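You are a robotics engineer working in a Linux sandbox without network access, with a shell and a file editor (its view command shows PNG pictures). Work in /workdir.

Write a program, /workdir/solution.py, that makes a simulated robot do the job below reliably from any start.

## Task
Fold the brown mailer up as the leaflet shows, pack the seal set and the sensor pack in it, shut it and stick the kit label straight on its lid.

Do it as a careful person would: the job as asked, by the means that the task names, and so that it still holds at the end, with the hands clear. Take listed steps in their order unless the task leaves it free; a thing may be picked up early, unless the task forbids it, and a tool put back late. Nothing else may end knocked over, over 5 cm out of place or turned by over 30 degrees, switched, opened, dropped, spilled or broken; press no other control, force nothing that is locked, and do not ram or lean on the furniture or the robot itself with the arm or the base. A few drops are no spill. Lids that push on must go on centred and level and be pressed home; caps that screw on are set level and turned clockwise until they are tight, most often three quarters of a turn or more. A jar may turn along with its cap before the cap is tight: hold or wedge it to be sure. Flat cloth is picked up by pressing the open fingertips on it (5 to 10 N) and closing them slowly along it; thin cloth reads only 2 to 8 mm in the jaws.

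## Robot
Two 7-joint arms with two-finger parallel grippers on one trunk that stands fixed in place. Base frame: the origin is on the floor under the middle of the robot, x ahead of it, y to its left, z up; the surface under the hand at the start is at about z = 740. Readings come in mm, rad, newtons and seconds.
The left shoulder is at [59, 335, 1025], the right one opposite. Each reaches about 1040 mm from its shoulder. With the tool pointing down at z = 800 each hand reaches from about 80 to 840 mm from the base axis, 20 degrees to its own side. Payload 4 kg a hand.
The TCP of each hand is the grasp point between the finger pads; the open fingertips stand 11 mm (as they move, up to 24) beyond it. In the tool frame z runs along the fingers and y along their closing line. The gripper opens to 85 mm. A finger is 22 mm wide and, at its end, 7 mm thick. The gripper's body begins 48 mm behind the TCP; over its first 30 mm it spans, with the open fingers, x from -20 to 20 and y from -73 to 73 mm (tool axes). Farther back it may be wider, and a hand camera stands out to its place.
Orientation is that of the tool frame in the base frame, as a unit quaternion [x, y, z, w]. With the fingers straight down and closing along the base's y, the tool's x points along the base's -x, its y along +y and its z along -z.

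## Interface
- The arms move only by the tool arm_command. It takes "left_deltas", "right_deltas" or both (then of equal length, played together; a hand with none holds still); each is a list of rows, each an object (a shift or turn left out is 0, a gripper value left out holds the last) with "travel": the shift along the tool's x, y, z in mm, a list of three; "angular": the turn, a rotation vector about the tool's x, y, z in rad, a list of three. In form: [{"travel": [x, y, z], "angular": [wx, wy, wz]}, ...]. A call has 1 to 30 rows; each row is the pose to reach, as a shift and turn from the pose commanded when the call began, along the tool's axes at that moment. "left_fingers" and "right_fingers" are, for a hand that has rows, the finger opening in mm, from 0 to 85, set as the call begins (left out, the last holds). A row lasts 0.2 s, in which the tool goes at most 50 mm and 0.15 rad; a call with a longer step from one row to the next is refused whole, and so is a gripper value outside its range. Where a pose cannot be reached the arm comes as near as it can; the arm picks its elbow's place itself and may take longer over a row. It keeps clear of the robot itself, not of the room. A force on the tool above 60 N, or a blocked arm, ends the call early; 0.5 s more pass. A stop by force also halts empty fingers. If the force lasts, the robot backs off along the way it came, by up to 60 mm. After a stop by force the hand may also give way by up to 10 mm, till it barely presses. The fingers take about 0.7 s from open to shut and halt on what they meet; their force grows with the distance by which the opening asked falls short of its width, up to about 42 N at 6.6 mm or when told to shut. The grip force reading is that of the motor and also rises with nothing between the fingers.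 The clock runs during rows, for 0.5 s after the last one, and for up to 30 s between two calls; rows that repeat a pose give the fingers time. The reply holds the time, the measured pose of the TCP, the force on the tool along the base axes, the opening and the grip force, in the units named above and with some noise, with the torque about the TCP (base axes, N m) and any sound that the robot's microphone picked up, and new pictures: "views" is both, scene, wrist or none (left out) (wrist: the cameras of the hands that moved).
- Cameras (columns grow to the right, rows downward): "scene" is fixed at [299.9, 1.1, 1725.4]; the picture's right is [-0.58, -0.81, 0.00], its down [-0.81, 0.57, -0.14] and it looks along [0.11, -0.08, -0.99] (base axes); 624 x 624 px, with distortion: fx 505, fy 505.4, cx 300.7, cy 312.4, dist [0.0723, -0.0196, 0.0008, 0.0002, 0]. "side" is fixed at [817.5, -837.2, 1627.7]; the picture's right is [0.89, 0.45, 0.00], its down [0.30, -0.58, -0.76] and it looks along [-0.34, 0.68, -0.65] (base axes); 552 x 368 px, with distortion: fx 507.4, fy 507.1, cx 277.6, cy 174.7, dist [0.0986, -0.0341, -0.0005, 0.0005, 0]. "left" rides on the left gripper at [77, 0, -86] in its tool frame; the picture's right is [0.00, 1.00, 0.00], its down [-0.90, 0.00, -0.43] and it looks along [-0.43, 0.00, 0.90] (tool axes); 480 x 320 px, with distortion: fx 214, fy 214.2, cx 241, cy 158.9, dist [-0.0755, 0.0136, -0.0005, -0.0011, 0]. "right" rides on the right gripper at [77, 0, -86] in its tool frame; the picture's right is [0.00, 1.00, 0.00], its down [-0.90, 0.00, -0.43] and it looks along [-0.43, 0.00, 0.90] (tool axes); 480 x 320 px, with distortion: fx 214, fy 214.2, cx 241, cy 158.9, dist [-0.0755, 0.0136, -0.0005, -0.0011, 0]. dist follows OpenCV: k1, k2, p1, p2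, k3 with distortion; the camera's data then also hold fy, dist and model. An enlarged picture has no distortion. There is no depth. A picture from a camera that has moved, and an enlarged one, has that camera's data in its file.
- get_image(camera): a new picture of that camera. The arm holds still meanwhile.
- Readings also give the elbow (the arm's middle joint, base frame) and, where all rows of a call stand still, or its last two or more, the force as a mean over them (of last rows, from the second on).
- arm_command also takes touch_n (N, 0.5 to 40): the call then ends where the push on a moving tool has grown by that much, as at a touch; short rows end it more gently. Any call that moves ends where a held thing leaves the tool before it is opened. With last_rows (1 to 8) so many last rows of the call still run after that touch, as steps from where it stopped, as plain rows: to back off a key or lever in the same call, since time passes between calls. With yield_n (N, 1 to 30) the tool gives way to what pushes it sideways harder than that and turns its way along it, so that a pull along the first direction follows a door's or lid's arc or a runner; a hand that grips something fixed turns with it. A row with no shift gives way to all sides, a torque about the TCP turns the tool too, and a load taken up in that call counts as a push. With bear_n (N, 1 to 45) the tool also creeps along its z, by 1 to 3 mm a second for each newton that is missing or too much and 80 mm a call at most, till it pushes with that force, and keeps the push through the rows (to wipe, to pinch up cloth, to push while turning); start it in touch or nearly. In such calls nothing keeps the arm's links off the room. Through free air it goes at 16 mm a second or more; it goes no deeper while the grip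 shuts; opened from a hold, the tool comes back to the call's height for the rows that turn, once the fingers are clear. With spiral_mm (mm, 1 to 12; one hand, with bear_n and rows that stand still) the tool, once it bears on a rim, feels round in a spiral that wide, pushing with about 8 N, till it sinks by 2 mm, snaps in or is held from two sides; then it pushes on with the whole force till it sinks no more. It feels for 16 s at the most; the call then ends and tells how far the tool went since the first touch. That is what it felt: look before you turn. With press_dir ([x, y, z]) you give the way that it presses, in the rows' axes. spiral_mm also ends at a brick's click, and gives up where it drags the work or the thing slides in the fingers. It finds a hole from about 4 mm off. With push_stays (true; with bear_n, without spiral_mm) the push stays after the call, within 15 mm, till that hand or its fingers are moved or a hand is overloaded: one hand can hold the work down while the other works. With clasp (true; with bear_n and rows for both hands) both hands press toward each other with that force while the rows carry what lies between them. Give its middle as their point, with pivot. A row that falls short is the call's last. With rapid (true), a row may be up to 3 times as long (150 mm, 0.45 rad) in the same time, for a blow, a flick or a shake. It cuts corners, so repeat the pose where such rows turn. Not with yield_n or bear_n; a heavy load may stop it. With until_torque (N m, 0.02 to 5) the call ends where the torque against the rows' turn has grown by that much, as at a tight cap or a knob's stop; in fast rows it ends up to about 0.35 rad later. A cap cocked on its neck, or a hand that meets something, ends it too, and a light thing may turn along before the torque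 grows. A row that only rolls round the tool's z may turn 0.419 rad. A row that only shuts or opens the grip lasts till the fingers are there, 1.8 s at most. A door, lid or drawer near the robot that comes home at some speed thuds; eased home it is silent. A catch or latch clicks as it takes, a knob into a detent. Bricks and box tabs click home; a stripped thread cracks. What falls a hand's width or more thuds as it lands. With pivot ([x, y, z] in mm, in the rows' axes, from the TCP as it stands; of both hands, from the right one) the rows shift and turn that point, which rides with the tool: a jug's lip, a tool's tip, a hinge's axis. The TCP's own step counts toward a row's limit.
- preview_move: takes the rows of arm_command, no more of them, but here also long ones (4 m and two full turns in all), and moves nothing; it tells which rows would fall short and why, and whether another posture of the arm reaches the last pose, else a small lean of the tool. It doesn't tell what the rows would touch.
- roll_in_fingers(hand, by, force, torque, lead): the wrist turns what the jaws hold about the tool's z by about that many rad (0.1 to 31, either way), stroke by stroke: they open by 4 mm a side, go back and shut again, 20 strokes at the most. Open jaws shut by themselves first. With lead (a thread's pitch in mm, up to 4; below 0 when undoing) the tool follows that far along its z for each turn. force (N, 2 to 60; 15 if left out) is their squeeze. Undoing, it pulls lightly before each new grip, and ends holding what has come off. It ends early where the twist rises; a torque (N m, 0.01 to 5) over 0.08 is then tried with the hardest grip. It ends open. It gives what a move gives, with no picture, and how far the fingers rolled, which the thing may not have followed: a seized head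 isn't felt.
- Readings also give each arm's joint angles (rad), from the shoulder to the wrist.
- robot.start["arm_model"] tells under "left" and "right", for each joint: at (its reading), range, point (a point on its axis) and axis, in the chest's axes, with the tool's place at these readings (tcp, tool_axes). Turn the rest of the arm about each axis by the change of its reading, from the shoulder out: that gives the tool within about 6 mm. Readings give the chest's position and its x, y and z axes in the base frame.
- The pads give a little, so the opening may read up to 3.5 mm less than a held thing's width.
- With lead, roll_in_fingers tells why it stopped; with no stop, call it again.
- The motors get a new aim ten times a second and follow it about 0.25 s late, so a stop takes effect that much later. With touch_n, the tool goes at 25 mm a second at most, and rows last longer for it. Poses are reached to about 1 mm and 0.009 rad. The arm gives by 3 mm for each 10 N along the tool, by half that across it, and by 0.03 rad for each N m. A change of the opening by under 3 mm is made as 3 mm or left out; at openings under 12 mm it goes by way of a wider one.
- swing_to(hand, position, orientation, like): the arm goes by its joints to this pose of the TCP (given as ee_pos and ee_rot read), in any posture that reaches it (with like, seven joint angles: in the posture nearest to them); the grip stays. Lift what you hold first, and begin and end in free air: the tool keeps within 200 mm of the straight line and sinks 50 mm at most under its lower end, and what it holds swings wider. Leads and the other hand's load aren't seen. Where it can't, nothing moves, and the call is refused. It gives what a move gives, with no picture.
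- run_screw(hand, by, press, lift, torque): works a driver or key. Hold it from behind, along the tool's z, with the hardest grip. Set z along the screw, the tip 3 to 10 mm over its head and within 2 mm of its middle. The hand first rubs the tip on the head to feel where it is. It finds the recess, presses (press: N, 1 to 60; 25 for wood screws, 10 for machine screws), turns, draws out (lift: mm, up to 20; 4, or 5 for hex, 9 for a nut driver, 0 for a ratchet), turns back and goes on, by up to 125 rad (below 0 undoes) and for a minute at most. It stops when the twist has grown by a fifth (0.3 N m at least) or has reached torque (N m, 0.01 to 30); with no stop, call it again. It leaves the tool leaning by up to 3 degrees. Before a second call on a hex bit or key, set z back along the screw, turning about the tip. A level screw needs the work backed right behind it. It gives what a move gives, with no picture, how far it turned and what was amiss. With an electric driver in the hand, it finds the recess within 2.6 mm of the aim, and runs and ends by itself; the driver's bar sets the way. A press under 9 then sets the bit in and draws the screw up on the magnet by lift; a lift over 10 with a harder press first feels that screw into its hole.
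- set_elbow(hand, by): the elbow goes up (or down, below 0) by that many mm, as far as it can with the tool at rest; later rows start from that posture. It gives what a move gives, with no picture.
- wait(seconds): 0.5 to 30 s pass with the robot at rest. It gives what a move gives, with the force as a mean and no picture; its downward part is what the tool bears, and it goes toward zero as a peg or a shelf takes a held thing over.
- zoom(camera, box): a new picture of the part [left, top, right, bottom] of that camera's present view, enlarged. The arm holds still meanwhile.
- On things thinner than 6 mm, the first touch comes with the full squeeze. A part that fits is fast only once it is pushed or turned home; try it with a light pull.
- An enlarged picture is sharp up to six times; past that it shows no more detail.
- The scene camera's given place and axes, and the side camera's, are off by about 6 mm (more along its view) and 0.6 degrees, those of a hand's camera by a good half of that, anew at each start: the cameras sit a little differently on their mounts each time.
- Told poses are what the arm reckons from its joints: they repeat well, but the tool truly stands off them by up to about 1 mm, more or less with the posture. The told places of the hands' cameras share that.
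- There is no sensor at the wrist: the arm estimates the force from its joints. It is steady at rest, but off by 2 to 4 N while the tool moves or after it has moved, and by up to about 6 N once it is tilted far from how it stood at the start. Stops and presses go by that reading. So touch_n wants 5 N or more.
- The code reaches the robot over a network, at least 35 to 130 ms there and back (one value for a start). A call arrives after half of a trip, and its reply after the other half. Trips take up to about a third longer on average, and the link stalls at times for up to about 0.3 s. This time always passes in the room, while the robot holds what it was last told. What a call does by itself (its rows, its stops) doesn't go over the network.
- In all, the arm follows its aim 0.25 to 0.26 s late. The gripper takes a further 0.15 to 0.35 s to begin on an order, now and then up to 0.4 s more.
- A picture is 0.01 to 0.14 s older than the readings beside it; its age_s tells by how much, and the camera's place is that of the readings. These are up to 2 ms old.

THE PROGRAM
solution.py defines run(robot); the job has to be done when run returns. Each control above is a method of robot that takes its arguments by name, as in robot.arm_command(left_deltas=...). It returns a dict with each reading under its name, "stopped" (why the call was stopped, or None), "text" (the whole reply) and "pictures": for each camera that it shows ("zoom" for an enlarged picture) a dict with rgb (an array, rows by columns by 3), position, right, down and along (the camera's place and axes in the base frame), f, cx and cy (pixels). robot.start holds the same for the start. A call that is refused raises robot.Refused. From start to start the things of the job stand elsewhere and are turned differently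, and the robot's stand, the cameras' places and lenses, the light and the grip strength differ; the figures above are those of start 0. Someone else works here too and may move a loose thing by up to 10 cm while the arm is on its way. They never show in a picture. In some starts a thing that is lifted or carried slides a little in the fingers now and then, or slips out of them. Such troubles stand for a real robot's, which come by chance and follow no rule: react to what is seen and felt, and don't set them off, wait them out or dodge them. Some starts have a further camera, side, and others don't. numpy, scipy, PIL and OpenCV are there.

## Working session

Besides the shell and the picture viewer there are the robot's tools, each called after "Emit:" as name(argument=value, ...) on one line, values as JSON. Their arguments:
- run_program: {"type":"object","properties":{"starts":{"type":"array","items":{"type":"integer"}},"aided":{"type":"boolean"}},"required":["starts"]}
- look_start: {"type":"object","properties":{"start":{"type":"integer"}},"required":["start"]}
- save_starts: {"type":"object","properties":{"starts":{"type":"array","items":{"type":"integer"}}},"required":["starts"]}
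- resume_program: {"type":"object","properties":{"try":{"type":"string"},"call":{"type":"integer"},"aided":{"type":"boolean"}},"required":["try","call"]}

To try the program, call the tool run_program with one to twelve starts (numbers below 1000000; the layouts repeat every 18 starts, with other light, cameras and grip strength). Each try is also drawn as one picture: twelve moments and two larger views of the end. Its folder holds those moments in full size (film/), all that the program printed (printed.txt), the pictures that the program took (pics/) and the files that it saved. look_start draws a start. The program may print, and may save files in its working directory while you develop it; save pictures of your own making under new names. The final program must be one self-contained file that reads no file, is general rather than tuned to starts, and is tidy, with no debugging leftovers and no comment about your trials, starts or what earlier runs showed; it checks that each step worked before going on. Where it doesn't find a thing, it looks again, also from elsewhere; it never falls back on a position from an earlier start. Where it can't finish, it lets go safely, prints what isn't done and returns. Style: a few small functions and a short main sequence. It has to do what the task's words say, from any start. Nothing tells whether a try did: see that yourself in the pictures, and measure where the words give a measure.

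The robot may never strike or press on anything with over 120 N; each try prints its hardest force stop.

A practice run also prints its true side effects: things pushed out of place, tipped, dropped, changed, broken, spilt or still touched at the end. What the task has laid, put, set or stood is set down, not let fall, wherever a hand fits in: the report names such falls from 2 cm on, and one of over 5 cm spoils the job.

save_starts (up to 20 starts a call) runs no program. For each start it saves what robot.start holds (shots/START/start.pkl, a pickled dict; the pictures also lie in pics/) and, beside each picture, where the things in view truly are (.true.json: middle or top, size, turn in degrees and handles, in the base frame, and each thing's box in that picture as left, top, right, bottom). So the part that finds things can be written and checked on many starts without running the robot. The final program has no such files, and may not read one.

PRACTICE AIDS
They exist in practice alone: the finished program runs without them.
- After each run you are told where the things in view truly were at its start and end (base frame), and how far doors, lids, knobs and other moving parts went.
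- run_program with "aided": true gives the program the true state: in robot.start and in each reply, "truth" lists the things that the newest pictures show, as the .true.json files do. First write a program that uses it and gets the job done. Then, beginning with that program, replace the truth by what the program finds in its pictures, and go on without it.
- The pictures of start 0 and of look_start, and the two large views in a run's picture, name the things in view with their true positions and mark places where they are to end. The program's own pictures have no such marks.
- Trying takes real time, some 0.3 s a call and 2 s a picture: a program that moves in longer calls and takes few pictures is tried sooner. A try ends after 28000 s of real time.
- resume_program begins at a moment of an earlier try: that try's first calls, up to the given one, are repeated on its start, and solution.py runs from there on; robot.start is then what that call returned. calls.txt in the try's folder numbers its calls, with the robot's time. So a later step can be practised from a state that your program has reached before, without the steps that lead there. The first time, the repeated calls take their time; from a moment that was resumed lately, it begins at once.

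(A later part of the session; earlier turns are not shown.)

```bash
cd /workdir/dev; cat p/c_view.py
```

```text
# ---------------------------------------------------------------- seeing

def ramp(value, zero, one):
    return np.clip((value - zero) / (one - zero), 0, 1)


def sort_colours(rgb):
    """How much each pixel looks like each kind of surface, judged against the table's green."""
    red, green, blue = cv2.split(np.log(cv2.GaussianBlur(rgb.astype(np.float32), (0, 0), 0.7) + 3))
    table = (red - green < -0.12) & (blue - green < 0.05) & (green > 3.7)
    if not table.any():
        raise Failed("the table is not in view")
    warm, cool, light = (tone - np.median(tone[table]) for tone in (red - green, blue - green, green))
    blue, yellow, pale = ramp(cool - warm, 0.15, 0.45), ramp(cool, -0.35, -0.6), ramp(light, 0.15, 0.3)
    return {"table": ramp(warm, 0.22, 0.1) * ramp(abs(cool), 0.25, 0.12) * ramp(light, -0.75, -0.5),
            "card": ramp(warm - cool, 0.27, 0.45) * ramp(cool, -0.6, -0.42) * ramp(light, -1.6, -1.3) * ramp(light, 0.4, 0.25),
            "white": ramp(warm, 0.08, 0.16) * ramp(warm - cool, 0.45, 0.3) * ramp(light, 0.1, 0.35),
            "pack": np.max([blue, yellow, pale * ramp(warm, 0.08, 0.16)], 0), "blue": blue, "yellow": yellow}


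class View:
    """A picture laid out flat, as seen from above, on a level square of this radius about a point."""

    def __init__(self, picture, eye, axes, centre, radius, cell):
        self.eye, self.axes, self.level, self.cell = eye, axes, centre[2], cell
        ticks = np.arange(-radius, radius, cell)
        self.corner = centre[:2] - radius
        grid = centre + np.dstack([*np.meshgrid(ticks, ticks), np.zeros((len(ticks),) * 2)])
        rays = ((grid - eye) @ axes).reshape(-1, 3)
        x, y = rays[:, :2].T / np.maximum(rays[:, 2], 1)
        k1, k2, p1, p2, k3 = picture.get("dist", np.zeros(5))
        r2 = np.minimum(x * x + y * y, 3)
        bend = 1 + r2 * (k1 + r2 * (k2 + r2 * k3))
        column = picture["cx"] + picture["f"] * (x * bend + 2 * p1 * x * y + p2 * (r2 + 2 * x * x))
        row = picture["cy"] + picture.get("fy", picture["f"]) * (y * bend + 2 * p2 * x * y + p1 * (r2 + 2 * y * y))
        maps = [m.reshape(grid.shape[:2]).astype(np.float32) for m in (column, row)]
        self.seen = {kind: cv2.remap(share, *maps, cv2.INTER_LINEAR)
                     for kind, share in sort_colours(picture["rgb"]).items()}
        self.shown = cv2.remap(np.ones(picture["rgb"].shape[:2], np.float32), *maps, cv2.INTER_LINEAR)

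    def contrast(self, kind):
        """Positive on that kind of surface, negative on what it may lie on and zero on the rest."""
        return self.seen[kind] - self.seen["table"] - (kind != "card") * self.seen["card"]

    def outlines(self, frame, bodies):
        """The outline of each convex body in the view, in x and y."""
        for body in bodies:
            rays = frame.world(body) - self.eye
            flat = self.eye[:2] + rays[:, :2] * (self.level - self.eye[2]) / rays[:, 2:]
            yield flat[cv2.convexHull(flat.astype(np.float32), returnPoints=False)[:, 0]]

    def paint(self, frame, bodies):
        mask = np.zeros_like(self.seen["table"])
        for outline in self.outlines(frame, bodies):
            cv2.fillConvexPoly(mask, np.int32((outline - self.corner) / self.cell * 16), 1, shift=4)
        return mask

    def cover(self, frame, bodies, margin):
        return distance_transform_edt(self.paint(frame, bodies) == 0) * self.cell <= margin

    def share(self, kind, frame, bodies):
        """The part of a thing's outline, as far as it is in view, that is filled with that kind of surface."""
        mask = self.paint(frame, bodies) * self.shown
        return (self.seen[kind] * mask).sum() / max(mask.sum(), 1)

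    def search(self, kind, mark, bodies, yaws):
        """Where in the view, close to its mark's colour, a thing stands out best from a rim round it."""
        middle = self.corner + len(self.seen["table"]) * self.cell / 2
        shrink = lambda image: cv2.resize(image, None, fx=1 / 2, fy=1 / 2, interpolation=cv2.INTER_AREA)
        near = distance_transform_edt(self.seen[mark] < 0.5) * self.cell < 30
        contrast, best = shrink(near * (self.contrast(kind) + (kind != mark) * self.seen[mark])), (-np.inf, None)
        for yaw in yaws:
            inside = self.paint(Frame(*middle, yaw), bodies)
            wider = cv2.dilate(inside, cv2.getStructuringElement(cv2.MORPH_ELLIPSE, (int(10 / self.cell) * 2 + 1,) * 2))
            pattern = shrink(2 * inside - wider)
            x, y, width, height = cv2.boundingRect(np.uint8(pattern != 0))
            _, score, _, at = cv2.minMaxLoc(cv2.matchTemplate(contrast, pattern[y:y + height, x:x + width], cv2.TM_CCORR))
            if score > best[0]:
                best = score, Frame(*(middle + (vec(*at) - (x, y)) * 2 * self.cell), yaw)
        return best[1]

    def edges(self, kind, frame, bodies, within):
        """Points near a thing's outline at which its surface borders on the background."""
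        contrast, near = self.contrast(kind), np.ones((int(3 / self.cell) * 2 + 3,) * 2)
        inside = np.uint8(contrast > 0.05)
        border = (inside > cv2.erode(inside, np.ones((2, 2)))) | (inside < cv2.dilate(inside, np.ones((2, 2))))
        border &= (cv2.dilate(contrast, near) > 0.6) & (cv2.erode(contrast, near) < -0.6)
        points = self.corner + (np.argwhere(border)[:, ::-1] - 0.5) * self.cell
        points = points[::len(points) // 600 + 1]
        return points[abs(self.gaps(points, frame, bodies)) < within]

    def gaps(self, points, frame, bodies):
        """How far each point lies outside a thing's outline."""
        gaps = []
        for outline in self.outlines(frame, bodies):
            normals = (np.roll(outline, -1, 0) - outline) @ [[0, -1], [1, 0]]
            normals /= np.linalg.norm(normals, axis=1, keepdims=True) + 1e-9
            gaps.append((points @ normals.T - (outline * normals).sum(1)).max(1))
        return np.min(gaps, 0)


def solve(misses, spreads):
    """The small changes, each about as wide as its spread, that best explain the misses (mm)."""
    changes = np.zeros(len(spreads))
    for tolerance in (4, 1):
        def residuals(trial):
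            miss = misses(trial * spreads) / tolerance
            return np.r_[0.5 * np.sign(miss) * np.sqrt(np.log1p(miss ** 2)), trial]
        changes = least_squares(residuals, changes, ftol=1e-4, max_nfev=12).x
    return changes * spreads


def fit(views, kind, frame, shape, count=0):
    """Lays a thing's outline on the edges seen. shape gives its bodies for count changes of angle."""
    edges = [view.edges(kind, frame, shape(np.zeros(count)), 10) for view in views]

    def misses(changes):
        moved, bodies = frame.shifted(changes[:3] * (1, 1, 0), changes[2]), shape(changes[3:])
        return np.concatenate([view.gaps(points, moved, bodies) for view, points in zip(views, edges)])
    changes = solve(misses, np.r_[10, 10, 5, [5] * count])
    return frame.shifted(changes[:3] * (1, 1, 0), changes[2]), changes[3:]


class Eyes:
    """Takes pictures, knowing how each camera sits off its given place."""

    def __init__(self, robot):
        self.robot = robot
        self.errors = {camera: np.zeros(6) for camera in ("scene", *NAME.values())}

    def mount(self, picture, error):
        axes = np.array([picture[axis] for axis in ("right", "down", "along")]).T
        return picture["position"] + axes @ error[:3], axes @ Rotation.from_rotvec(error[3:6]).as_matrix()

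    def take(self, camera, centre=None, radius=None):
        """A picture; the scene camera's is enlarged if a part of the table is named."""
        if camera != "scene" or centre is None:
            return dict(self.robot.get_image(camera=camera)["pictures"][camera], camera=camera)
        whole = self.robot.start["pictures"]["scene"]
        eye, axes = self.mount(whole, self.errors[camera])
        right, down, along = (centre - eye) @ axes
        corners = (vec(right, down) + [[-radius], [radius]]) * whole["f"] / along + (whole["cx"], whole["cy"])
        box = np.clip(corners, 0, whole["rgb"].shape[1::-1]).astype(int).ravel().tolist()
        if min(box[2] - box[0], box[3] - box[1]) < 20:
            return self.take(camera)
        return dict(self.robot.zoom(camera=camera, box=box)["pictures"]["zoom"], camera=camera)

    def lay(self, picture, centre, radius):
        return View(picture, *self.mount(picture, self.errors[picture["camera"]]), centre, radius, radius / 260)

    def look(self, camera, centre, radius):
        return self.lay(self.take(camera, centre, radius), centre, radius)

    def calibrate(self, pictures, box):
        """Learns the cameras' errors from pictures of the flat mailer taken from several sides."""
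        blank, cameras = mailer_shape({}), list(self.errors)
        views = [self.lay(picture, box.world(60 * V), 260) for picture in pictures]
        edges = [view.edges("card", fit([view], "card", box, lambda _: blank)[0], blank, 5) for view in views]

        def misses(changes):
            frame, found = box.shifted(changes[:3] * (1, 1, 0), changes[2]), []
            for picture, view, points in zip(pictures, views, edges):
                error = changes[3:].reshape(3, 7)[cameras.index(picture["camera"])]
                eye, axes = self.mount(picture, error)
                rays = (np.c_[points, [TABLE] * len(points)] - view.eye) @ view.axes @ axes.T
                flat = eye[:2] + rays[:, :2] * (TABLE - eye[2]) / rays[:, 2:]
                found.append(view.gaps(flat, frame, blank) - error[6])
            return np.concatenate(found)
        hand = [2.5] * 3 + [0.004] * 3 + [0.5]
        changes = solve(misses, np.r_[20, 20, 3, 6, 6, 12, [0.008] * 3, 0.5, hand, hand])
        self.errors = dict(zip(cameras, changes[3:].reshape(3, 7)[:, :6]))

    def find(self, thing, pictures, near, radius):
        """Where a pack or the label is, by the picture that shows it best, or None."""
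        found, level = [(0, None)], thing.top * UP
        for picture in pictures:
            place = self.lay(picture, near.world(level), radius).search(thing.kind, thing.mark, thing.bodies, range(-175, 0, 5))
            view = self.lay(picture, place.world(level), 130)
            place = fit([view], thing.kind, place, lambda _: thing.bodies[:2])[0]
            rim = view.cover(place, thing.bodies[:1], 12) & ~view.cover(place, thing.bodies, 4)
            ground = sum(view.seen[kind][rim].mean() for kind in thing.grounds)
            filled, marked = (view.share(kind, place, thing.bodies) for kind in (thing.kind, thing.mark))
            if filled > thing.fill and marked > 0.03 and ground > thing.fill + 0.1:
                x, y = (view.edges(thing.kind, place, thing.bodies[:1], 2.5) - place.origin[:2]).T
                found.append((len(np.unique(np.degrees(np.arctan2(y, x)) // 10)) / 36, place))
        outline_seen, place = max(found, key=lambda one: one[0])
        return place if outline_seen > 0.3 else None


class Mailer:
    """What is known of the mailer: its frame and the angles of its creases."""

    def __init__(self, eyes, frame):
        self.eyes, self.frame, self.folds = eyes, frame, {}

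    def expect(self, angle, *creases):
        self.folds.update(dict.fromkeys(creases, angle))

    def scan(self, views, crease):
        """The angle of a crease at which the outline covers most card and least table."""
        def score(angle):
            bodies = mailer_shape({**self.folds, crease: angle})
            covered = sum((view.paint(self.frame, bodies) * view.contrast("card")).sum() for view in views)
            return covered - 3 * abs(angle - self.folds.get(crease, 0))
        self.folds[crease] = max(range(0, 125, 5), key=score)

    def look(self, *doubtful, hands=(), held=False):
        """Finds the mailer anew, and the angles of the doubtful creases. Returns its frame.
        A mailer that is held can't have gone far and isn't searched for."""
        for _ in range(3):
            before, centre = self.frame, self.frame.world(45 * V)
            pictures = [self.eyes.take(camera, centre, 260) for camera in ["scene"] + [NAME[side] for side in hands]]
            wide, views = self.eyes.lay(pictures[0], centre, 390), [self.eyes.lay(one, centre, 260) for one in pictures]
            for _ in range(1 + bool(doubtful)):
                if not held:
                    self.frame = wide.search("card", "card", mailer_shape(self.folds), before.yaw + steps(-45, 45, 3))
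                for crease in doubtful:
                    self.scan(views, crease)
            if self.frame.distance(before) < 40:
                break
        loose = sorted({*doubtful} | {"front", "back", "lid"} & {*self.folds})
        refolded = lambda by: {**self.folds, **{crease: self.folds[crease] + b for crease, b in zip(loose, by)}}
        self.frame, by = fit(views, "card", self.frame, lambda by: mailer_shape(refolded(by)), len(loose))
        self.folds = refolded(by)
        return self.frame
```

```bash
cd /workdir/dev; cat p/d_arms.py p/e_room.py
```

```text
# ---------------------------------------------------------------- moving

class Arms:
    """Moves both hands through absolute poses, each a position and the tool's axes."""

    def __init__(self, robot):
        self.robot, self.reply, self.clicked = robot, robot.start, False
        self.aim = {side: self.pose(side) for side in NAME}

    def read(self, side, what):
        return np.array(self.reply[f"{NAME[side]}_{what}"], float)

    def pose(self, side):
        return self.read(side, "ee_pos"), Rotation.from_quat(self.read(side, "ee_rot")).as_matrix()

    def tip(self, side, finger=None):
        """The middle of the fingertips, or the inner tip edge of the finger in that direction."""
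        position, axes = self.pose(side)
        opening = max(float(self.read(side, "grip_width")), 0)
        across = 0 if finger is None else np.sign(axes[:, 1] @ finger) * opening / 2
        return position + axes @ vec(0, across, finger_reach(opening))

    def rows(self, side, poses, step):
        rows, (p0, r0) = [], self.aim[side]
        for p, r in poses if isinstance(poses, list) else [poses]:
            swing = Rotation.from_matrix(r0.T @ r).as_rotvec()
            count = int(np.ceil(max(np.linalg.norm(p - p0) / step, np.linalg.norm(swing) / 0.13, 1e-6)))
            for share in np.arange(1, count + 1) / count:
                rows.append((p0 + share * (p - p0), r0 @ Rotation.from_rotvec(share * swing).as_matrix()))
            p0, r0 = p, r
        return rows

    def deltas(self, side, rows):
        p0, r0 = self.aim[side]
        return [{"travel": (r0.T @ (p - p0)).tolist(), "angular": Rotation.from_matrix(r0.T @ r).as_rotvec().tolist()}
                for p, r in rows]

    def move(self, paths, step=35, fingers=None, carrying=False, **options):
        """Plays {side: pose or list of poses}, with fingers as {side: opening}. False if it ended
        early. Unless it is carrying something, card that slips from the jaws doesn't end it."""
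        rows = {side: self.rows(side, poses, step) for side, poses in paths.items()}
        count = max(map(len, rows.values()))
        rows = {side: path + path[-1:] * (count - len(path)) for side, path in rows.items()}
        call = {NAME[side] + "_deltas": self.deltas(side, path[:30]) for side, path in rows.items()}
        call.update({NAME[side] + "_fingers": float(opening) for side, opening in (fingers or {}).items()})
        self.reply = self.robot.arm_command(**call, **options)
        self.clicked |= "click" in self.reply["text"]
        short = self.reply["stopped"] or "out of reach" in self.reply["text"]
        for side, path in rows.items():
            self.aim[side] = self.pose(side) if short or "bear_n" in options else path[:30][-1]
        if self.reply["stopped"]:
            self.aim = {side: self.pose(side) for side in NAME}
            if re.search("passed its limit|blocked", self.reply["text"]):
                raise Bumped("a hand ran into something")
        slipped = re.search(r"in row (\d+).*held thing left", self.reply["text"])
        if slipped and not carrying:
            done = min(int(slipped[1]), count - 1)
        elif short or count <= 30:
            return not short
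        else:
            done = 30
        return self.move({side: path[done:] for side, path in rows.items()}, step, None, carrying, **options)

    def grip(self, side, opening, rows=5):
        """Sets the jaws with the hand at rest; returns the width that they come to."""
        self.move({side: [self.aim[side]] * rows}, fingers={side: opening})
        return float(self.read(side, "grip_width"))

    def bear(self, side, force):
        """Presses straight down and stays so."""
        down = self.aim[side][1].T @ -UP
        self.move({side: [self.aim[side]] * 8}, bear_n=force, push_stays=True, press_dir=down.tolist())

    def rise(self, by, *sides):
        self.move({side: (self.aim[side][0] + by * UP, self.aim[side][1]) for side in sides})

    def swing(self, side, pose):
        """Goes to a pose in the posture that leaves the wrist most room."""
        self.reply = self.robot.swing_to(hand=NAME[side], position=pose[0].tolist(), like=[0, 0.4, 0, 1.7, 0, 1.1, 0],
                                         orientation=Rotation.from_matrix(pose[1]).as_quat().tolist())
        self.aim[side] = self.pose(side) if self.reply["stopped"] else pose

    def relax(self, poses, **options):
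        """Shifts the hands as they are turned, then swings them. A wrist that has got bent
        the wrong way is straightened first."""
        self.move({side: (pose[0], self.aim[side][1]) for side, pose in poses.items()}, **options)
        for side, pose in poses.items():
            try:
                self.swing(side, pose)
            except self.robot.Refused:
                straight = MIDDLE.pose(vec(side * 330, 130, 380), attitude(side, 0, 0, -55))
                self.move({side: straight})
                self.swing(side, straight)
                self.swing(side, pose)


def spare_reach(side, pose):
    """How far the wrist is, for a pose, from being too near to its shoulder or too far."""
    distance = np.linalg.norm(pose[0] - 310 * pose[1][:, 2] - (59, -335 * side, 1025))
    return min(distance - 250, 730 - distance)


def park(arms, box, *sides):
    """Takes hands, or both, out of the way beside the mailer, where their cameras see it."""
    arms.relax({side: box.pose(vec(side * 260, 0, 200), attitude(side, 0, 20)) for side in sides or NAME})


def get_ready(arms):
    """Both hands high beside the work, with their cameras looking back at it."""
    arms.relax({side: MIDDLE.pose(vec(side * 290, -30, 290), attitude(side)) for side in NAME}, fingers={LEFT: 0, RIGHT: 0})


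def let_go(arms):
    """Opens both hands and lifts them clear."""
    for side in NAME:
        arms.grip(side, min(float(arms.read(side, "grip_width")) + 25, 85))
    arms.rise(130, LEFT, RIGHT)


def insist(what, step, arms, *arguments):
    """Repeats a step until it tells that it has worked."""
    for _ in range(5):
        try:
            if step(arms, *arguments):
                return
        except Bumped:
            let_go(arms)
            get_ready(arms)
    raise Failed(f"could not {what}")


# ---------------------------------------------------------------- making room

def find_blank(eyes, picture):
    view, blank = eyes.lay(picture, MIDDLE.origin, 650), mailer_shape({})
    box = fit([view], "card", view.search("card", "card", blank, range(0, 360, 5)), lambda _: blank)[0]
    return box if view.share("card", box, blank) > 0.4 and view.share("table", box, blank) < 0.1 else None


def survey(arms, eyes):
    """Looks from three places, calibrates the cameras and returns the mailer and the pictures."""
    for _ in range(3):
        pictures = []
        for u, heading in ((170, 90), (250, 45), (330, 0)):
            arms.move({side: MIDDLE.pose(vec(side * u, -30, 250), attitude(side, heading)) for side in NAME})
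            arms.move(arms.aim)
            pictures += [eyes.take(camera) for camera in eyes.errors]
        first, box = find_blank(eyes, pictures[0]), find_blank(eyes, pictures[-3])
        if box and (first is None or first.distance(box) < 4):
            close = [picture for picture in pictures if picture["camera"] != "scene"]
            eyes.calibrate(close + [eyes.take("scene", box.world(60 * V), 260)], box)
            return Mailer(eyes, box), pictures
    raise Failed("could not find the mailer")


def look_around(arms, eyes, thing, side):
    """Finds a thing wherever it is, looking from one place after another."""
    for u, v in ((330, -30), (450, 80), (450, -130), (200, 60)):
        arms.move({side: [MIDDLE.pose(vec(side * u, v, 280), attitude(side, 30))] * 2})
        place = eyes.find(thing, [eyes.take("scene"), eyes.take(NAME[side])], MIDDLE, 650)
        if place:
            return place
    raise Failed(f"could not find the {thing.name}")


class Table:
    """A map of what is not free table. The mailer and the packs, which will be moved, are left out."""

    def __init__(self, eyes, pictures, movable, label):
        views = [eyes.lay(picture, MIDDLE.origin, 650) for picture in pictures]
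        self.view = views[0]
        self.view.eye = MIDDLE.world(1e6 * UP)
        free = np.max([view.seen["table"] for view in views] + [self.view.cover(*one, 15) for one in movable], 0)
        self.taken = cv2.morphologyEx(np.float32(free < 0.5), cv2.MORPH_OPEN, np.ones((5, 5)))
        self.take(label, [DISPENSER])

    def take(self, frame, bodies, margin=0):
        self.taken = np.maximum(self.taken, self.view.cover(frame, bodies, margin))

    def room(self, x_best, y_best, x_least, *areas):
        """The nearest place, square to the robot, at which these areas lie on free table."""
        needed = self.view.paint(MIDDLE, [slab([(u, v) for u in area[:2] for v in area[2:]], 0, 0) for area in areas])
        blocked = cv2.filter2D(self.taken, -1, needed) * self.view.cell ** 2
        x, y = (first + index * self.view.cell for first, index in zip(self.view.corner, np.indices(needed.shape)[::-1]))
        best = np.argmin(blocked / 4 + np.hypot(x - x_best, y - y_best) + 4 * np.maximum(x_least - x, 0))
        return Frame(x.flat[best], y.flat[best])


# Where the mailer is to lie for each part of the job: the x and y that suit the arms best, the least x,
# and the areas (from u to u, from v to v) that the card covers or the hands sweep low over.
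FLAT = (-225, 225, -62, 62), (-140, 140, -62, 200), (-85, 85, 0, 272)
PLACES = {"turn": (405, 100, 330, (-160, 160, -170, 290), (-230, 230, -100, 220)),
          "front": (405, 100, 330, *FLAT, (-140, 140, -145, 0)),
          "back": (405, 100, 310, *FLAT, (-85, 85, 0, 302), (0, 300, -50, 50)),
          "ears": (405, 100, 385, (-230, 330, -62, 190)),
          "box": (455, 0, 440, (-225, 175, -62, 110)),
          "lid": (435, 100, 425, (-150, 285, -62, 187))}


def drag(arms, mailer, goal):
    """Slides the mailer to a place with the fingertips of both hands, stroke by stroke."""
    pivot, spread = (0 * V, 120) if mailer.folds else (45 * V, 88)
    tools = {side: attitude(side, 0, 8) for side in NAME}
    for _ in range(14):
        box = mailer.look()
        by = wrap(goal.yaw - box.yaw)
        if box.distance(goal) < 9 and abs(by) < 3:
            return True
        by, shift = np.clip(1.3 * by, -60, 60), 1.25 * (goal.world(pivot) - box.world(pivot))
        heading = box.yaw + by / 2 if mailer.folds else -90

        def hand(side, share, z):
            frame = Frame(*(box.world(pivot) + min(1.5 * share, 1) * shift)[:2], heading + by * (share - 0.5))
            return frame.pose(vec(side * spread, 0, z + lowest(tools[side])), tools[side])

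        def follow(*moments, **options):
            return arms.move({side: [hand(side, *moment) for moment in moments] for side in NAME}, **options)
        follow((0, 130), (0, 30), fingers={LEFT: 0, RIGHT: 0})
        if mailer.look().distance(box) < 15:
            stroke = [(share, -2) for share in steps(0, 1, 0.08)]
            if follow((0, 10), (0, 5), (0, 1), *stroke, (1, 1), (1, 5), step=12):
                mailer.frame = Frame(*(box.world(pivot) + 0.7 * shift)[:2], box.yaw + 0.7 * by).shifted(-pivot)
        arms.rise(120, LEFT, RIGHT)
        park(arms, Frame(440, np.clip(mailer.frame.y, -60, 130)))
    raise Failed("could not bring the mailer to its place")


def hand_side(place):
    """Of a pack's two frames, the one that suits the left wrist."""
    return Frame(place.x, place.y, wrap(place.yaw + 60, 180) - 60)


def pick(arms, eyes, pack, place, lean, depth, play=25):
    """Grips a pack across its width with the left hand, with the fingertips at this height.
    Returns where it lay, or None if it wasn't caught."""
    place = hand_side(place)
    at = lambda z: place.pose(vec(0, 0, z), attitude(LEFT, 0, 0, lean), pack.width)
    arms.move({LEFT: [at(150), at(80), at(80)]}, fingers={LEFT: pack.width + play})
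    found = eyes.find(pack, [eyes.take("left")], place, 130)
    if found and found.distance(place) < 25 and abs(wrap(found.yaw - place.yaw, 180)) < 15:
        place = Frame(found.x, found.y, place.yaw + wrap(found.yaw - place.yaw, 180))
        arms.move({LEFT: [at(80), at(32)]}, step=20)
        if arms.move({LEFT: at(depth)}, step=5, touch_n=12) and abs(arms.grip(LEFT, pack.width - 5, 6) - pack.width + 1) < 3:
            return place
        arms.grip(LEFT, pack.width + play)
    arms.move({LEFT: at(150)})
    return None


def set_aside(arms, eyes, pack, spot):
    """Moves a pack, just above the table, to a spot beside the work and turns it square."""
    place = hand_side(look_around(arms, eyes, pack, LEFT))
    if place.distance(spot) < 25 and abs(wrap(place.yaw - spot.yaw, 180)) < 15:
        return True
    reach = lambda frame, lean: spare_reach(LEFT, frame.pose(10 * UP, attitude(LEFT, 0, 0, lean)))
    lean = max((0, -12, 12, -24, 24), key=lambda lean: min(reach(place, lean), reach(spot, lean), 60))
    tool = attitude(LEFT, 0, 0, lean)
    depth = 4 + 11 * abs(sin(lean))
    place = pick(arms, eyes, pack, place, lean, depth)
    if place:
        at = lambda frame, z: frame.pose(vec(0, 0, depth + z), tool, pack.width)
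        held = arms.move({LEFT: [at(place, 21), at(spot, 21), at(spot, 5), at(spot, 0)]}, step=22, carrying=True)
        arms.grip(LEFT, pack.width + 20, 4)
        arms.rise(130, LEFT)
        return held
    return False


def make_room(arms, eyes):
    """Plans where to work and moves the packs out of the way. Returns the mailer and the places."""
    mailer, pictures = survey(arms, eyes)
    find = lambda thing, side: eyes.find(thing, pictures[-6:], MIDDLE, 650) or look_around(arms, eyes, thing, side)
    packs = {pack: find(pack, LEFT) for pack in (SEAL_SET, SENSOR_PACK)}
    box, blank, label = mailer.look(), mailer_shape({}), find(LABEL, RIGHT)
    table = Table(eyes, pictures, [(box, blank)] + [(packs[pack], pack.bodies) for pack in packs], label)
    places = {name: table.room(*needs) for name, needs in PLACES.items()}
    if abs(wrap(box.yaw + 90)) < 50:
        places["turn"] = places["front"]
    for place in (box, *places.values()):
        table.take(place, [slab(rectangle(215, 260, -110), 0, 0)], 10)
    for pack, other in ((SEAL_SET, SENSOR_PACK), (SENSOR_PACK, SEAL_SET)):
        spare = table.taken
        table.take(packs[other], other.bodies)
        packs[pack] = table.room(540, 380, 510, (-70, 70, -60, 60))
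        table.taken = spare
        insist(f"set the {pack.name} aside", set_aside, arms, eyes, pack, packs[pack])
    return mailer, dict(places, label=label)
```

```bash
cd /workdir/dev; cat p/f_walls.py p/g_pack.py
```

```text
# ---------------------------------------------------------------- folding the walls

FRONT, BACK = -1, 1
END = {FRONT: "front", BACK: "back"}


def hold_down(arms, mailer, side, point, tool, opening=0):
    """Pins the mailer to the table with one hand."""
    at = lambda z: mailer.frame.pose(point + (z + lowest(tool, opening)) * UP, tool, opening)
    arms.move({side: [at(110), at(30)]}, fingers={side: opening})
    mailer.look()
    arms.move({side: [at(30), at(CARD + 0.5)]}, step=10)
    arms.bear(side, 30)


def hold_side(arms, mailer, side):
    hold_down(arms, mailer, side, side * 168 * U, attitude(side, 90, 16), 75)


def withdraw(arms, mailer, *sides):
    arms.rise(110, *sides)
    park(arms, mailer.frame, *sides)


def lift_edge(arms, box, side, tool, opening, edge, outward, length, bite, angle):
    """Bites into a flat panel's edge with one fingertip and swings it up about its crease."""
    at = lambda point: box.pose(point, tool, opening, outward)
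    edge = edge + (7 * abs(tool[2, 1]) - 2) * UP
    arms.move({side: [at(edge + 10 * outward + 70 * UP), at(edge + 10 * outward + 5 * UP)]}, fingers={side: opening})
    arms.move({side: [at(edge + 9 * outward), at(edge - bite * outward)]}, step=3)
    felt = (box.local(arms.tip(side, box.axes @ outward)) - edge) @ outward
    hinge = edge + (felt - length) * outward
    clear = arc(hinge, outward, length + 22, angle - 8)
    angles = np.r_[steps(0, 400 / length, 100 / length), steps(600 / length, angle, 4)]
    arms.move({side: [at(arc(hinge, outward, length - 0.75 * bite, a)) for a in angles]})
    arms.move({side: [at(clear), at(clear + 25 * UP)]})


def fold_front(arms, mailer, place):
    """Folds the front wall far over, so that it springs back upright."""
    drag(arms, mailer, place)
    hold_down(arms, mailer, LEFT, vec(5, 24, 0), attitude(LEFT, 0, 25, 10))
    if mailer.folds.get("front", 0) < 15:
        arms.move({RIGHT: mailer.frame.pose(vec(70, -100, 110), attitude(RIGHT, 90))})
        lift_edge(arms, mailer.frame, RIGHT, attitude(RIGHT, 90, 0, -8), 44, vec(30, -107.6, 0), -V, 56, 15, 72)
        mailer.expect(33, "front")
    box, hinge = mailer.look(), vec(50, -51.5, CARD / 2)
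    at = lambda point, lean=-8: box.pose(point, attitude(RIGHT, 90, 10, lean))
    over = [at(arc(hinge, -V, np.interp(a, (20, 90), (48, 44)), a), np.interp(a, (70, 150), (-8, -25))) for a in steps(20, 170, 7)]
    arms.move({RIGHT: [at(vec(50, -124, 85)), at(vec(50, -122, 9))]}, fingers={RIGHT: 0})
    arms.move({RIGHT: [at(vec(50, -108, 9))] + over}, step=8)
    arms.move({RIGHT: over[:4:-2] + [at(vec(50, -95, 100))]})
    withdraw(arms, mailer, LEFT, RIGHT)
    mailer.expect(82, "front")
    mailer.expect(-35, "left front ear", "right front ear")
    mailer.look("front", hands=NAME)
    return mailer.folds["front"] > 65


def lift_back(arms, mailer):
    """Lifts the back wall, with the lid and the tuck, a little way by the tuck's edge."""
    box = mailer.frame
    arms.move({LEFT: box.pose(vec(-40, 180, 130), attitude(LEFT, 90))}, fingers={LEFT: 60})
    lift_edge(arms, box, LEFT, attitude(LEFT, 90, 0, 6), 60, vec(20, 258, 0), V, 206.5, 10, 90)
    arms.move({LEFT: box.pose(vec(-200, 130, 220), attitude(LEFT, 90, 15))})
    mailer.look("back", hands=[LEFT])
    return mailer.folds["back"] > 15


def push_back_over(arms, box):
    def at(angle, radius):
        point = arc(vec(20, 48.5, CARD / 2), V, radius, angle) + np.interp(angle, (100, 150), (10, 0)) * V
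        return box.pose(point, attitude(LEFT, 90, 0, np.interp(angle, (35, 95), (0, 25))))
    over = [at(a, np.interp(a, (95, 105, 115, 130), (186, 150, 100, 58))) for a in steps(15, 174, 3)]
    arms.move({LEFT: [at(60, 240), at(35, 235), at(15, 222)]}, fingers={LEFT: 0})
    arms.move({LEFT: over + over[-1:] * 2}, step=15)
    arms.move({LEFT: over[:14:-2] + [at(65, 240), box.pose(vec(-190, 110, 220), attitude(LEFT, 45, 25))]})


def fold_back(arms, mailer, place):
    """Folds the back wall far over, so that it springs back upright."""
    drag(arms, mailer, place)
    hold_side(arms, mailer, RIGHT)
    if mailer.folds.get("back", 0) > 15 or any(lift_back(arms, mailer) for _ in range(3)):
        push_back_over(arms, mailer.frame)
        mailer.expect(86, "back")
        mailer.expect(10, "lid")
        mailer.expect(-25, "left back ear", "right back ear")
    withdraw(arms, mailer, RIGHT)
    park(arms, mailer.frame, LEFT)
    mailer.look("back", hands=NAME)
    return mailer.folds["back"] > 70


def fold_ear(arms, box, side, end):
    """Sweeps an ear inward and presses it to its wall, so that it springs back square."""
    def at(u, inside, z=14):
        out = 50 if end == BACK else np.interp(u, (62, 112), (50, 35))
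        back = np.interp(inside, (-50, 0), (8, 0)) if end == BACK else np.interp(inside, (-20, 30), (15, 0))
        return box.pose(vec(side * u, end * (51.5 - inside), z), attitude(side, 0, out, back))
    press = lambda inside, lean: box.pose(vec(side * 60, end * (51.5 - inside), 14), attitude(side, 0, 50, -end * lean))
    arms.move({side: [at(180, -60, 120), at(145, -60, 46), at(112, -60)]}, fingers={side: 0})
    arms.move({side: [at(112, 0), at(108, 26), at(85, 32), at(62, 32), press(22, 10), press(13, 15)]}, step=10)
    arms.move({side: [press(24, 8), at(62, 34), at(62, 52 + 6 * end, 20), at(135, 52 + 6 * end, 80), at(180, 52, 120)]})


def fold_ears(arms, mailer, place, side):
    drag(arms, mailer, place)
    hold_side(arms, mailer, -side)
    ears = [f"{NAME[side]} {name} ear" for name in END.values()]
    for end, ear in zip(END, ears):
        if mailer.folds[ear] < 60:
            fold_ear(arms, mailer.look(), side, end)
            mailer.expect(87, ear)
    withdraw(arms, mailer, LEFT, RIGHT)
    mailer.look(*ears, hands=NAME)
    return min(mailer.folds[ear] for ear in ears) >= 60


def square_walls(arms, mailer, place):
    """Pushes the front and back walls, which folding the ears has bent outward, upright again."""
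    drag(arms, mailer, place)
    hold_side(arms, mailer, RIGHT)
    for end, angle in ((BACK, 82), (FRONT, 90)):
        box, wall = mailer.look(), 65 + 42 / np.tan(np.radians(angle))
        at = lambda u, gap, z: box.pose(vec(-u, end * (wall + gap), z), attitude(LEFT, 0, 40, 10))
        way_in = [at(170, 35, 110), at(130, 35, 60), at(68, 35, 42)]
        arms.move({LEFT: way_in}, fingers={LEFT: 0})
        arms.move({LEFT: at(68, 0, 42)}, step=8)
        arms.move({LEFT: way_in[::-1]})
    withdraw(arms, mailer, LEFT, RIGHT)
    mailer.look("front", "back", hands=NAME)
    return min(mailer.folds["front"], mailer.folds["back"]) > 72


# ---------------------------------------------------------------- rolling the sides

def grip_front(arms, mailer, place, side):
    """Takes the mailer by its front wall, slides it to a place and holds it there."""
    tool = attitude(side, 90, 20)
    at = lambda frame, u, z: frame.pose(vec(side * u, -51.5, z), tool)
    box = mailer.look()
    arms.move({side: [box.pose(vec(side * 150, -80, 130), tool), at(box, 65, 100)]}, fingers={side: 50})
    box = mailer.look()
    arms.move({side: [at(box, 65, 100), at(box, 48, 70), at(box, 34, 30)]}, step=15)
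    arms.grip(side, 0.5, 6)
    arms.move({side: [at(place, 34, 30)] + [at(place, 34, 26)] * 2}, step=12)
    mailer.frame = place


def free_front(arms, box, side):
    tool = attitude(side, 90, 20)
    arms.move({side: [(arms.aim[side][0] + 3 * UP, arms.aim[side][1])] * 4}, fingers={side: 30})
    arms.move({side: [box.pose(vec(side * 50, -55, 75), tool), box.pose(vec(side * 150, -80, 130), tool)]})
    park(arms, box, side)


def bring(arms, mailer, place):
    """Returns the frame of the open mailer, after sliding it to its place if it isn't there."""
    box = mailer.look()
    if box.distance(place) > 25 or abs(wrap(box.yaw - place.yaw)) > 8:
        side = RIGHT if box.y + place.y > 0 else LEFT
        grip_front(arms, mailer, place, side)
        free_front(arms, place, side)
        mailer.look()
    return mailer.frame


def beside(box, side, s, z, opening, finger, out, back):
    """Puts the outer finger (1) or the inner one (-1) at s outside the side wall's crease."""
    point = vec(side * (88 + s), -18, z + CARD / 2)
    return box.pose(point, attitude(side, 0, out, back), opening, finger * side * U)


def curl_side(arms, mailer, side):
    """Lifts a flat side by its edge, pinches the inner wall and pulls the outer one upright by it."""
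    box, name = mailer.look(held=True), NAME[side]
    at = lambda s, z, opening, out=14, back=0: beside(box, side, s, z, opening, 1, out, back)

    def raised(angle, opening=CARD):
        inner = np.interp(angle, (8, 90), (76, 102))
        s, z = 61 * cos(angle) + 22 * cos(inner) + 1.5, 61 * sin(angle) + 22 * sin(inner)
        return at(s, z, opening, 90 - inner, -18)
    arms.move({side: box.pose(vec(side * 200, -26, 110), attitude(side, 0, 14))})
    lift_edge(arms, box, side, attitude(side, 0, 8), 44, vec(side * 206.5, -25, 0), side * U, 60, 8, 40)
    arms.move({side: [at(128, 40, 46), at(126, 2, 46)]}, fingers={side: 46})
    arms.move({side: [at(52 + 61.5 * cos(a), max(61.5 * sin(a) - 19, 1.5), 46) for a in steps(15, 75, 5)]}, step=6)
    for opening in (24, 0.5):
        arms.move({side: [raised(8, opening)] * 5}, fingers={side: opening})
    arms.move({side: [raised(a) for a in steps(8, 92, 5)]}, step=8)
    arms.move({side: [raised(80)]}, step=8)
    arms.grip(side, 24, 4)
    arms.move({side: [at(45, 100, 24, 14, -18), at(60, 130, 24, 14, -12)]}, step=15)
    park(arms, box, side)
    mailer.expect(45, f"{name} outer")
    mailer.expect(15, f"{name} top", f"{name} inner")
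    mailer.look(f"{name} outer", hands=[side], held=True)
    return mailer.folds[f"{name} outer"] > 25


def over_wall(box, side, v, z, back, opening):
    """Jaws astride a side wall."""
    return box.pose(vec(side * min(84.6, 93 - opening / 2), v, z), attitude(side, 0, 0, back), opening)


def press_tab(arms, box, side):
    """Squeezes the inner wall to the outer one and presses on their top with the palm, till the tab clicks."""
    at = lambda z, opening=9: {side: [over_wall(box, side, 22, z, -40, opening)] * 3}
    arms.move(at(22))
    arms.grip(side, 8.5)
    with suppress(Bumped):
        for z in (16, 10, 5, *steps(2, -15, 2.5)):
            if not arms.move(at(z)) or arms.clicked or arms.read(side, "force")[2] > 52:
                break
    arms.move(at(22))
    arms.move(at(22, 20), fingers={side: 20})
    return arms.clicked


def lock_side(arms, mailer, side):
    """Tips the inner wall over the ears and locks it."""
    box, arms.clicked = mailer.frame, False
    push = lambda s, z, out=15, opening=47, back=-17: beside(box, side, s, z, opening, -1, out, back)
    arms.move({side: [push(98, 125, back=-5), push(98, 66, back=-5)]}, fingers={side: 47})
    arms.move({side: [push(45, 78, back=-12), push(0, 88), push(-25, 82), push(-38, 68), push(-41, 55), push(-42, 44, 0)]}, step=8)
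    for opening, z in ((35, 37), (22, 30)):
        arms.move({side: [push(1.5 - opening, z, 0, opening)] * 4}, fingers={side: opening})
    if arms.read(side, "grip_width") > 32:
        arms.grip(side, 70)
        arms.rise(90, side)
        return False
    arms.move({side: [over_wall(box, side, -5, 32, -25, 20), over_wall(box, side, 22, 30, -40, 20)]}, step=10)
    locked = any(press_tab(arms, box, side) for _ in range(3))
    arms.move({side: [over_wall(box, side, 10, 75, -30, 9), box.pose(vec(side * 85, 0, 130), attitude(side, 0, 6, -25))]})
    return locked


def lean_lid_back(arms, box, side):
    """Bends the lid back a little, out of the way of the other side and of the packs."""
    at = lambda v: box.pose(vec(side * 60, v, 130), attitude(side, 0, 10, -35))
    arms.move({side: [at(0), at(74), at(74), at(0)]}, fingers={side: 0}, step=12)


def roll_side(arms, mailer, place, side):
    """Rolls a side over the ears and locks it, while the other hand holds the front wall."""
    name = NAME[side]
    grip_front(arms, mailer, place, -side)
    raised = mailer.folds.get(f"{name} outer", 0) > 25 or any(curl_side(arms, mailer, side) for _ in range(3))
    locked = raised and lock_side(arms, mailer, side)
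    if locked:
        lean_lid_back(arms, mailer.frame, side)
        mailer.folds.update({f"{name} outer": 90, f"{name} top": 81, f"{name} inner": 98, "front": 90, "back": 89, "lid": 0})
    park(arms, mailer.frame, side)
    free_front(arms, mailer.frame, -side)
    mailer.look(*[] if locked else [f"{name} outer"], hands=NAME)
    return locked


# ---------------------------------------------------------------- packing

def inside(box, place):
    return bool(np.all(abs(box.local(place.origin)[:2]) < (80, 50)))


def lies_well(arms, mailer, pack):
    """Whether a pack lies square in the mailer, clear of where the lid's wings will come down."""
    box = mailer.frame
    arms.move({LEFT: [box.pose(vec(0, -35, 150), attitude(LEFT, 0, 0, -28))] * 2})
    place = mailer.eyes.find(pack, [mailer.eyes.take("left")], box, 110)
    park(arms, box, LEFT)
    return place is not None and bool(np.all(abs(box.local(place.world(pack.bodies[0]))[:, :2]) < (63, 53)))


def pack_in(arms, mailer, station, pack, u):
    """Lays a pack in the mailer, u from its middle, with the hand tilted away from the near wall."""
    box, place = bring(arms, mailer, station), look_around(arms, mailer.eyes, pack, LEFT)
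    within = inside(box, place)
    place = pick(arms, mailer.eyes, pack, place, -28, 9 + CARD * within, 14 if within else 25)
    if place is None:
        return False
    tool, tilt = attitude(LEFT, 0, 0, -28), turn(V, -16 * np.sign(u))
    carry = lambda frame, *point: frame.pose(vec(*point), tool, pack.width)
    floor = vec(u, 0, CARD + pack.width / 2 * sin(16))
    put = lambda z, v: mailer.frame.pose(floor + v * V + tilt @ UP * (9 + z), tilt @ tool, pack.width)
    way = [carry(place, 0, 0, 80)] if within else [carry(place, 0, 0, 30), carry(box, -205, 25, 30)]
    if arms.move({LEFT: way}, step=22, carrying=True):
        box = mailer.look()
        way = [] if within else [carry(box, -160, -15, 85), carry(box, -60, -15, 85)]
        if arms.move({LEFT: way + [put(66, -8), put(55, -4)]}, step=22, carrying=True):
            arms.move({LEFT: [put(30, -2), put(0, 2)]}, step=5, carrying=True, touch_n=12)
    arms.grip(LEFT, pack.width + 7, 4)
    position, axes = arms.aim[LEFT]
    arms.move({LEFT: [(position + mailer.frame.axes @ tilt @ by, axes) for by in (vec(0, -5, 25), vec(0, -25, 90))]})
    park(arms, mailer.frame, LEFT)
    mailer.look()
    return lies_well(arms, mailer, pack)
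```

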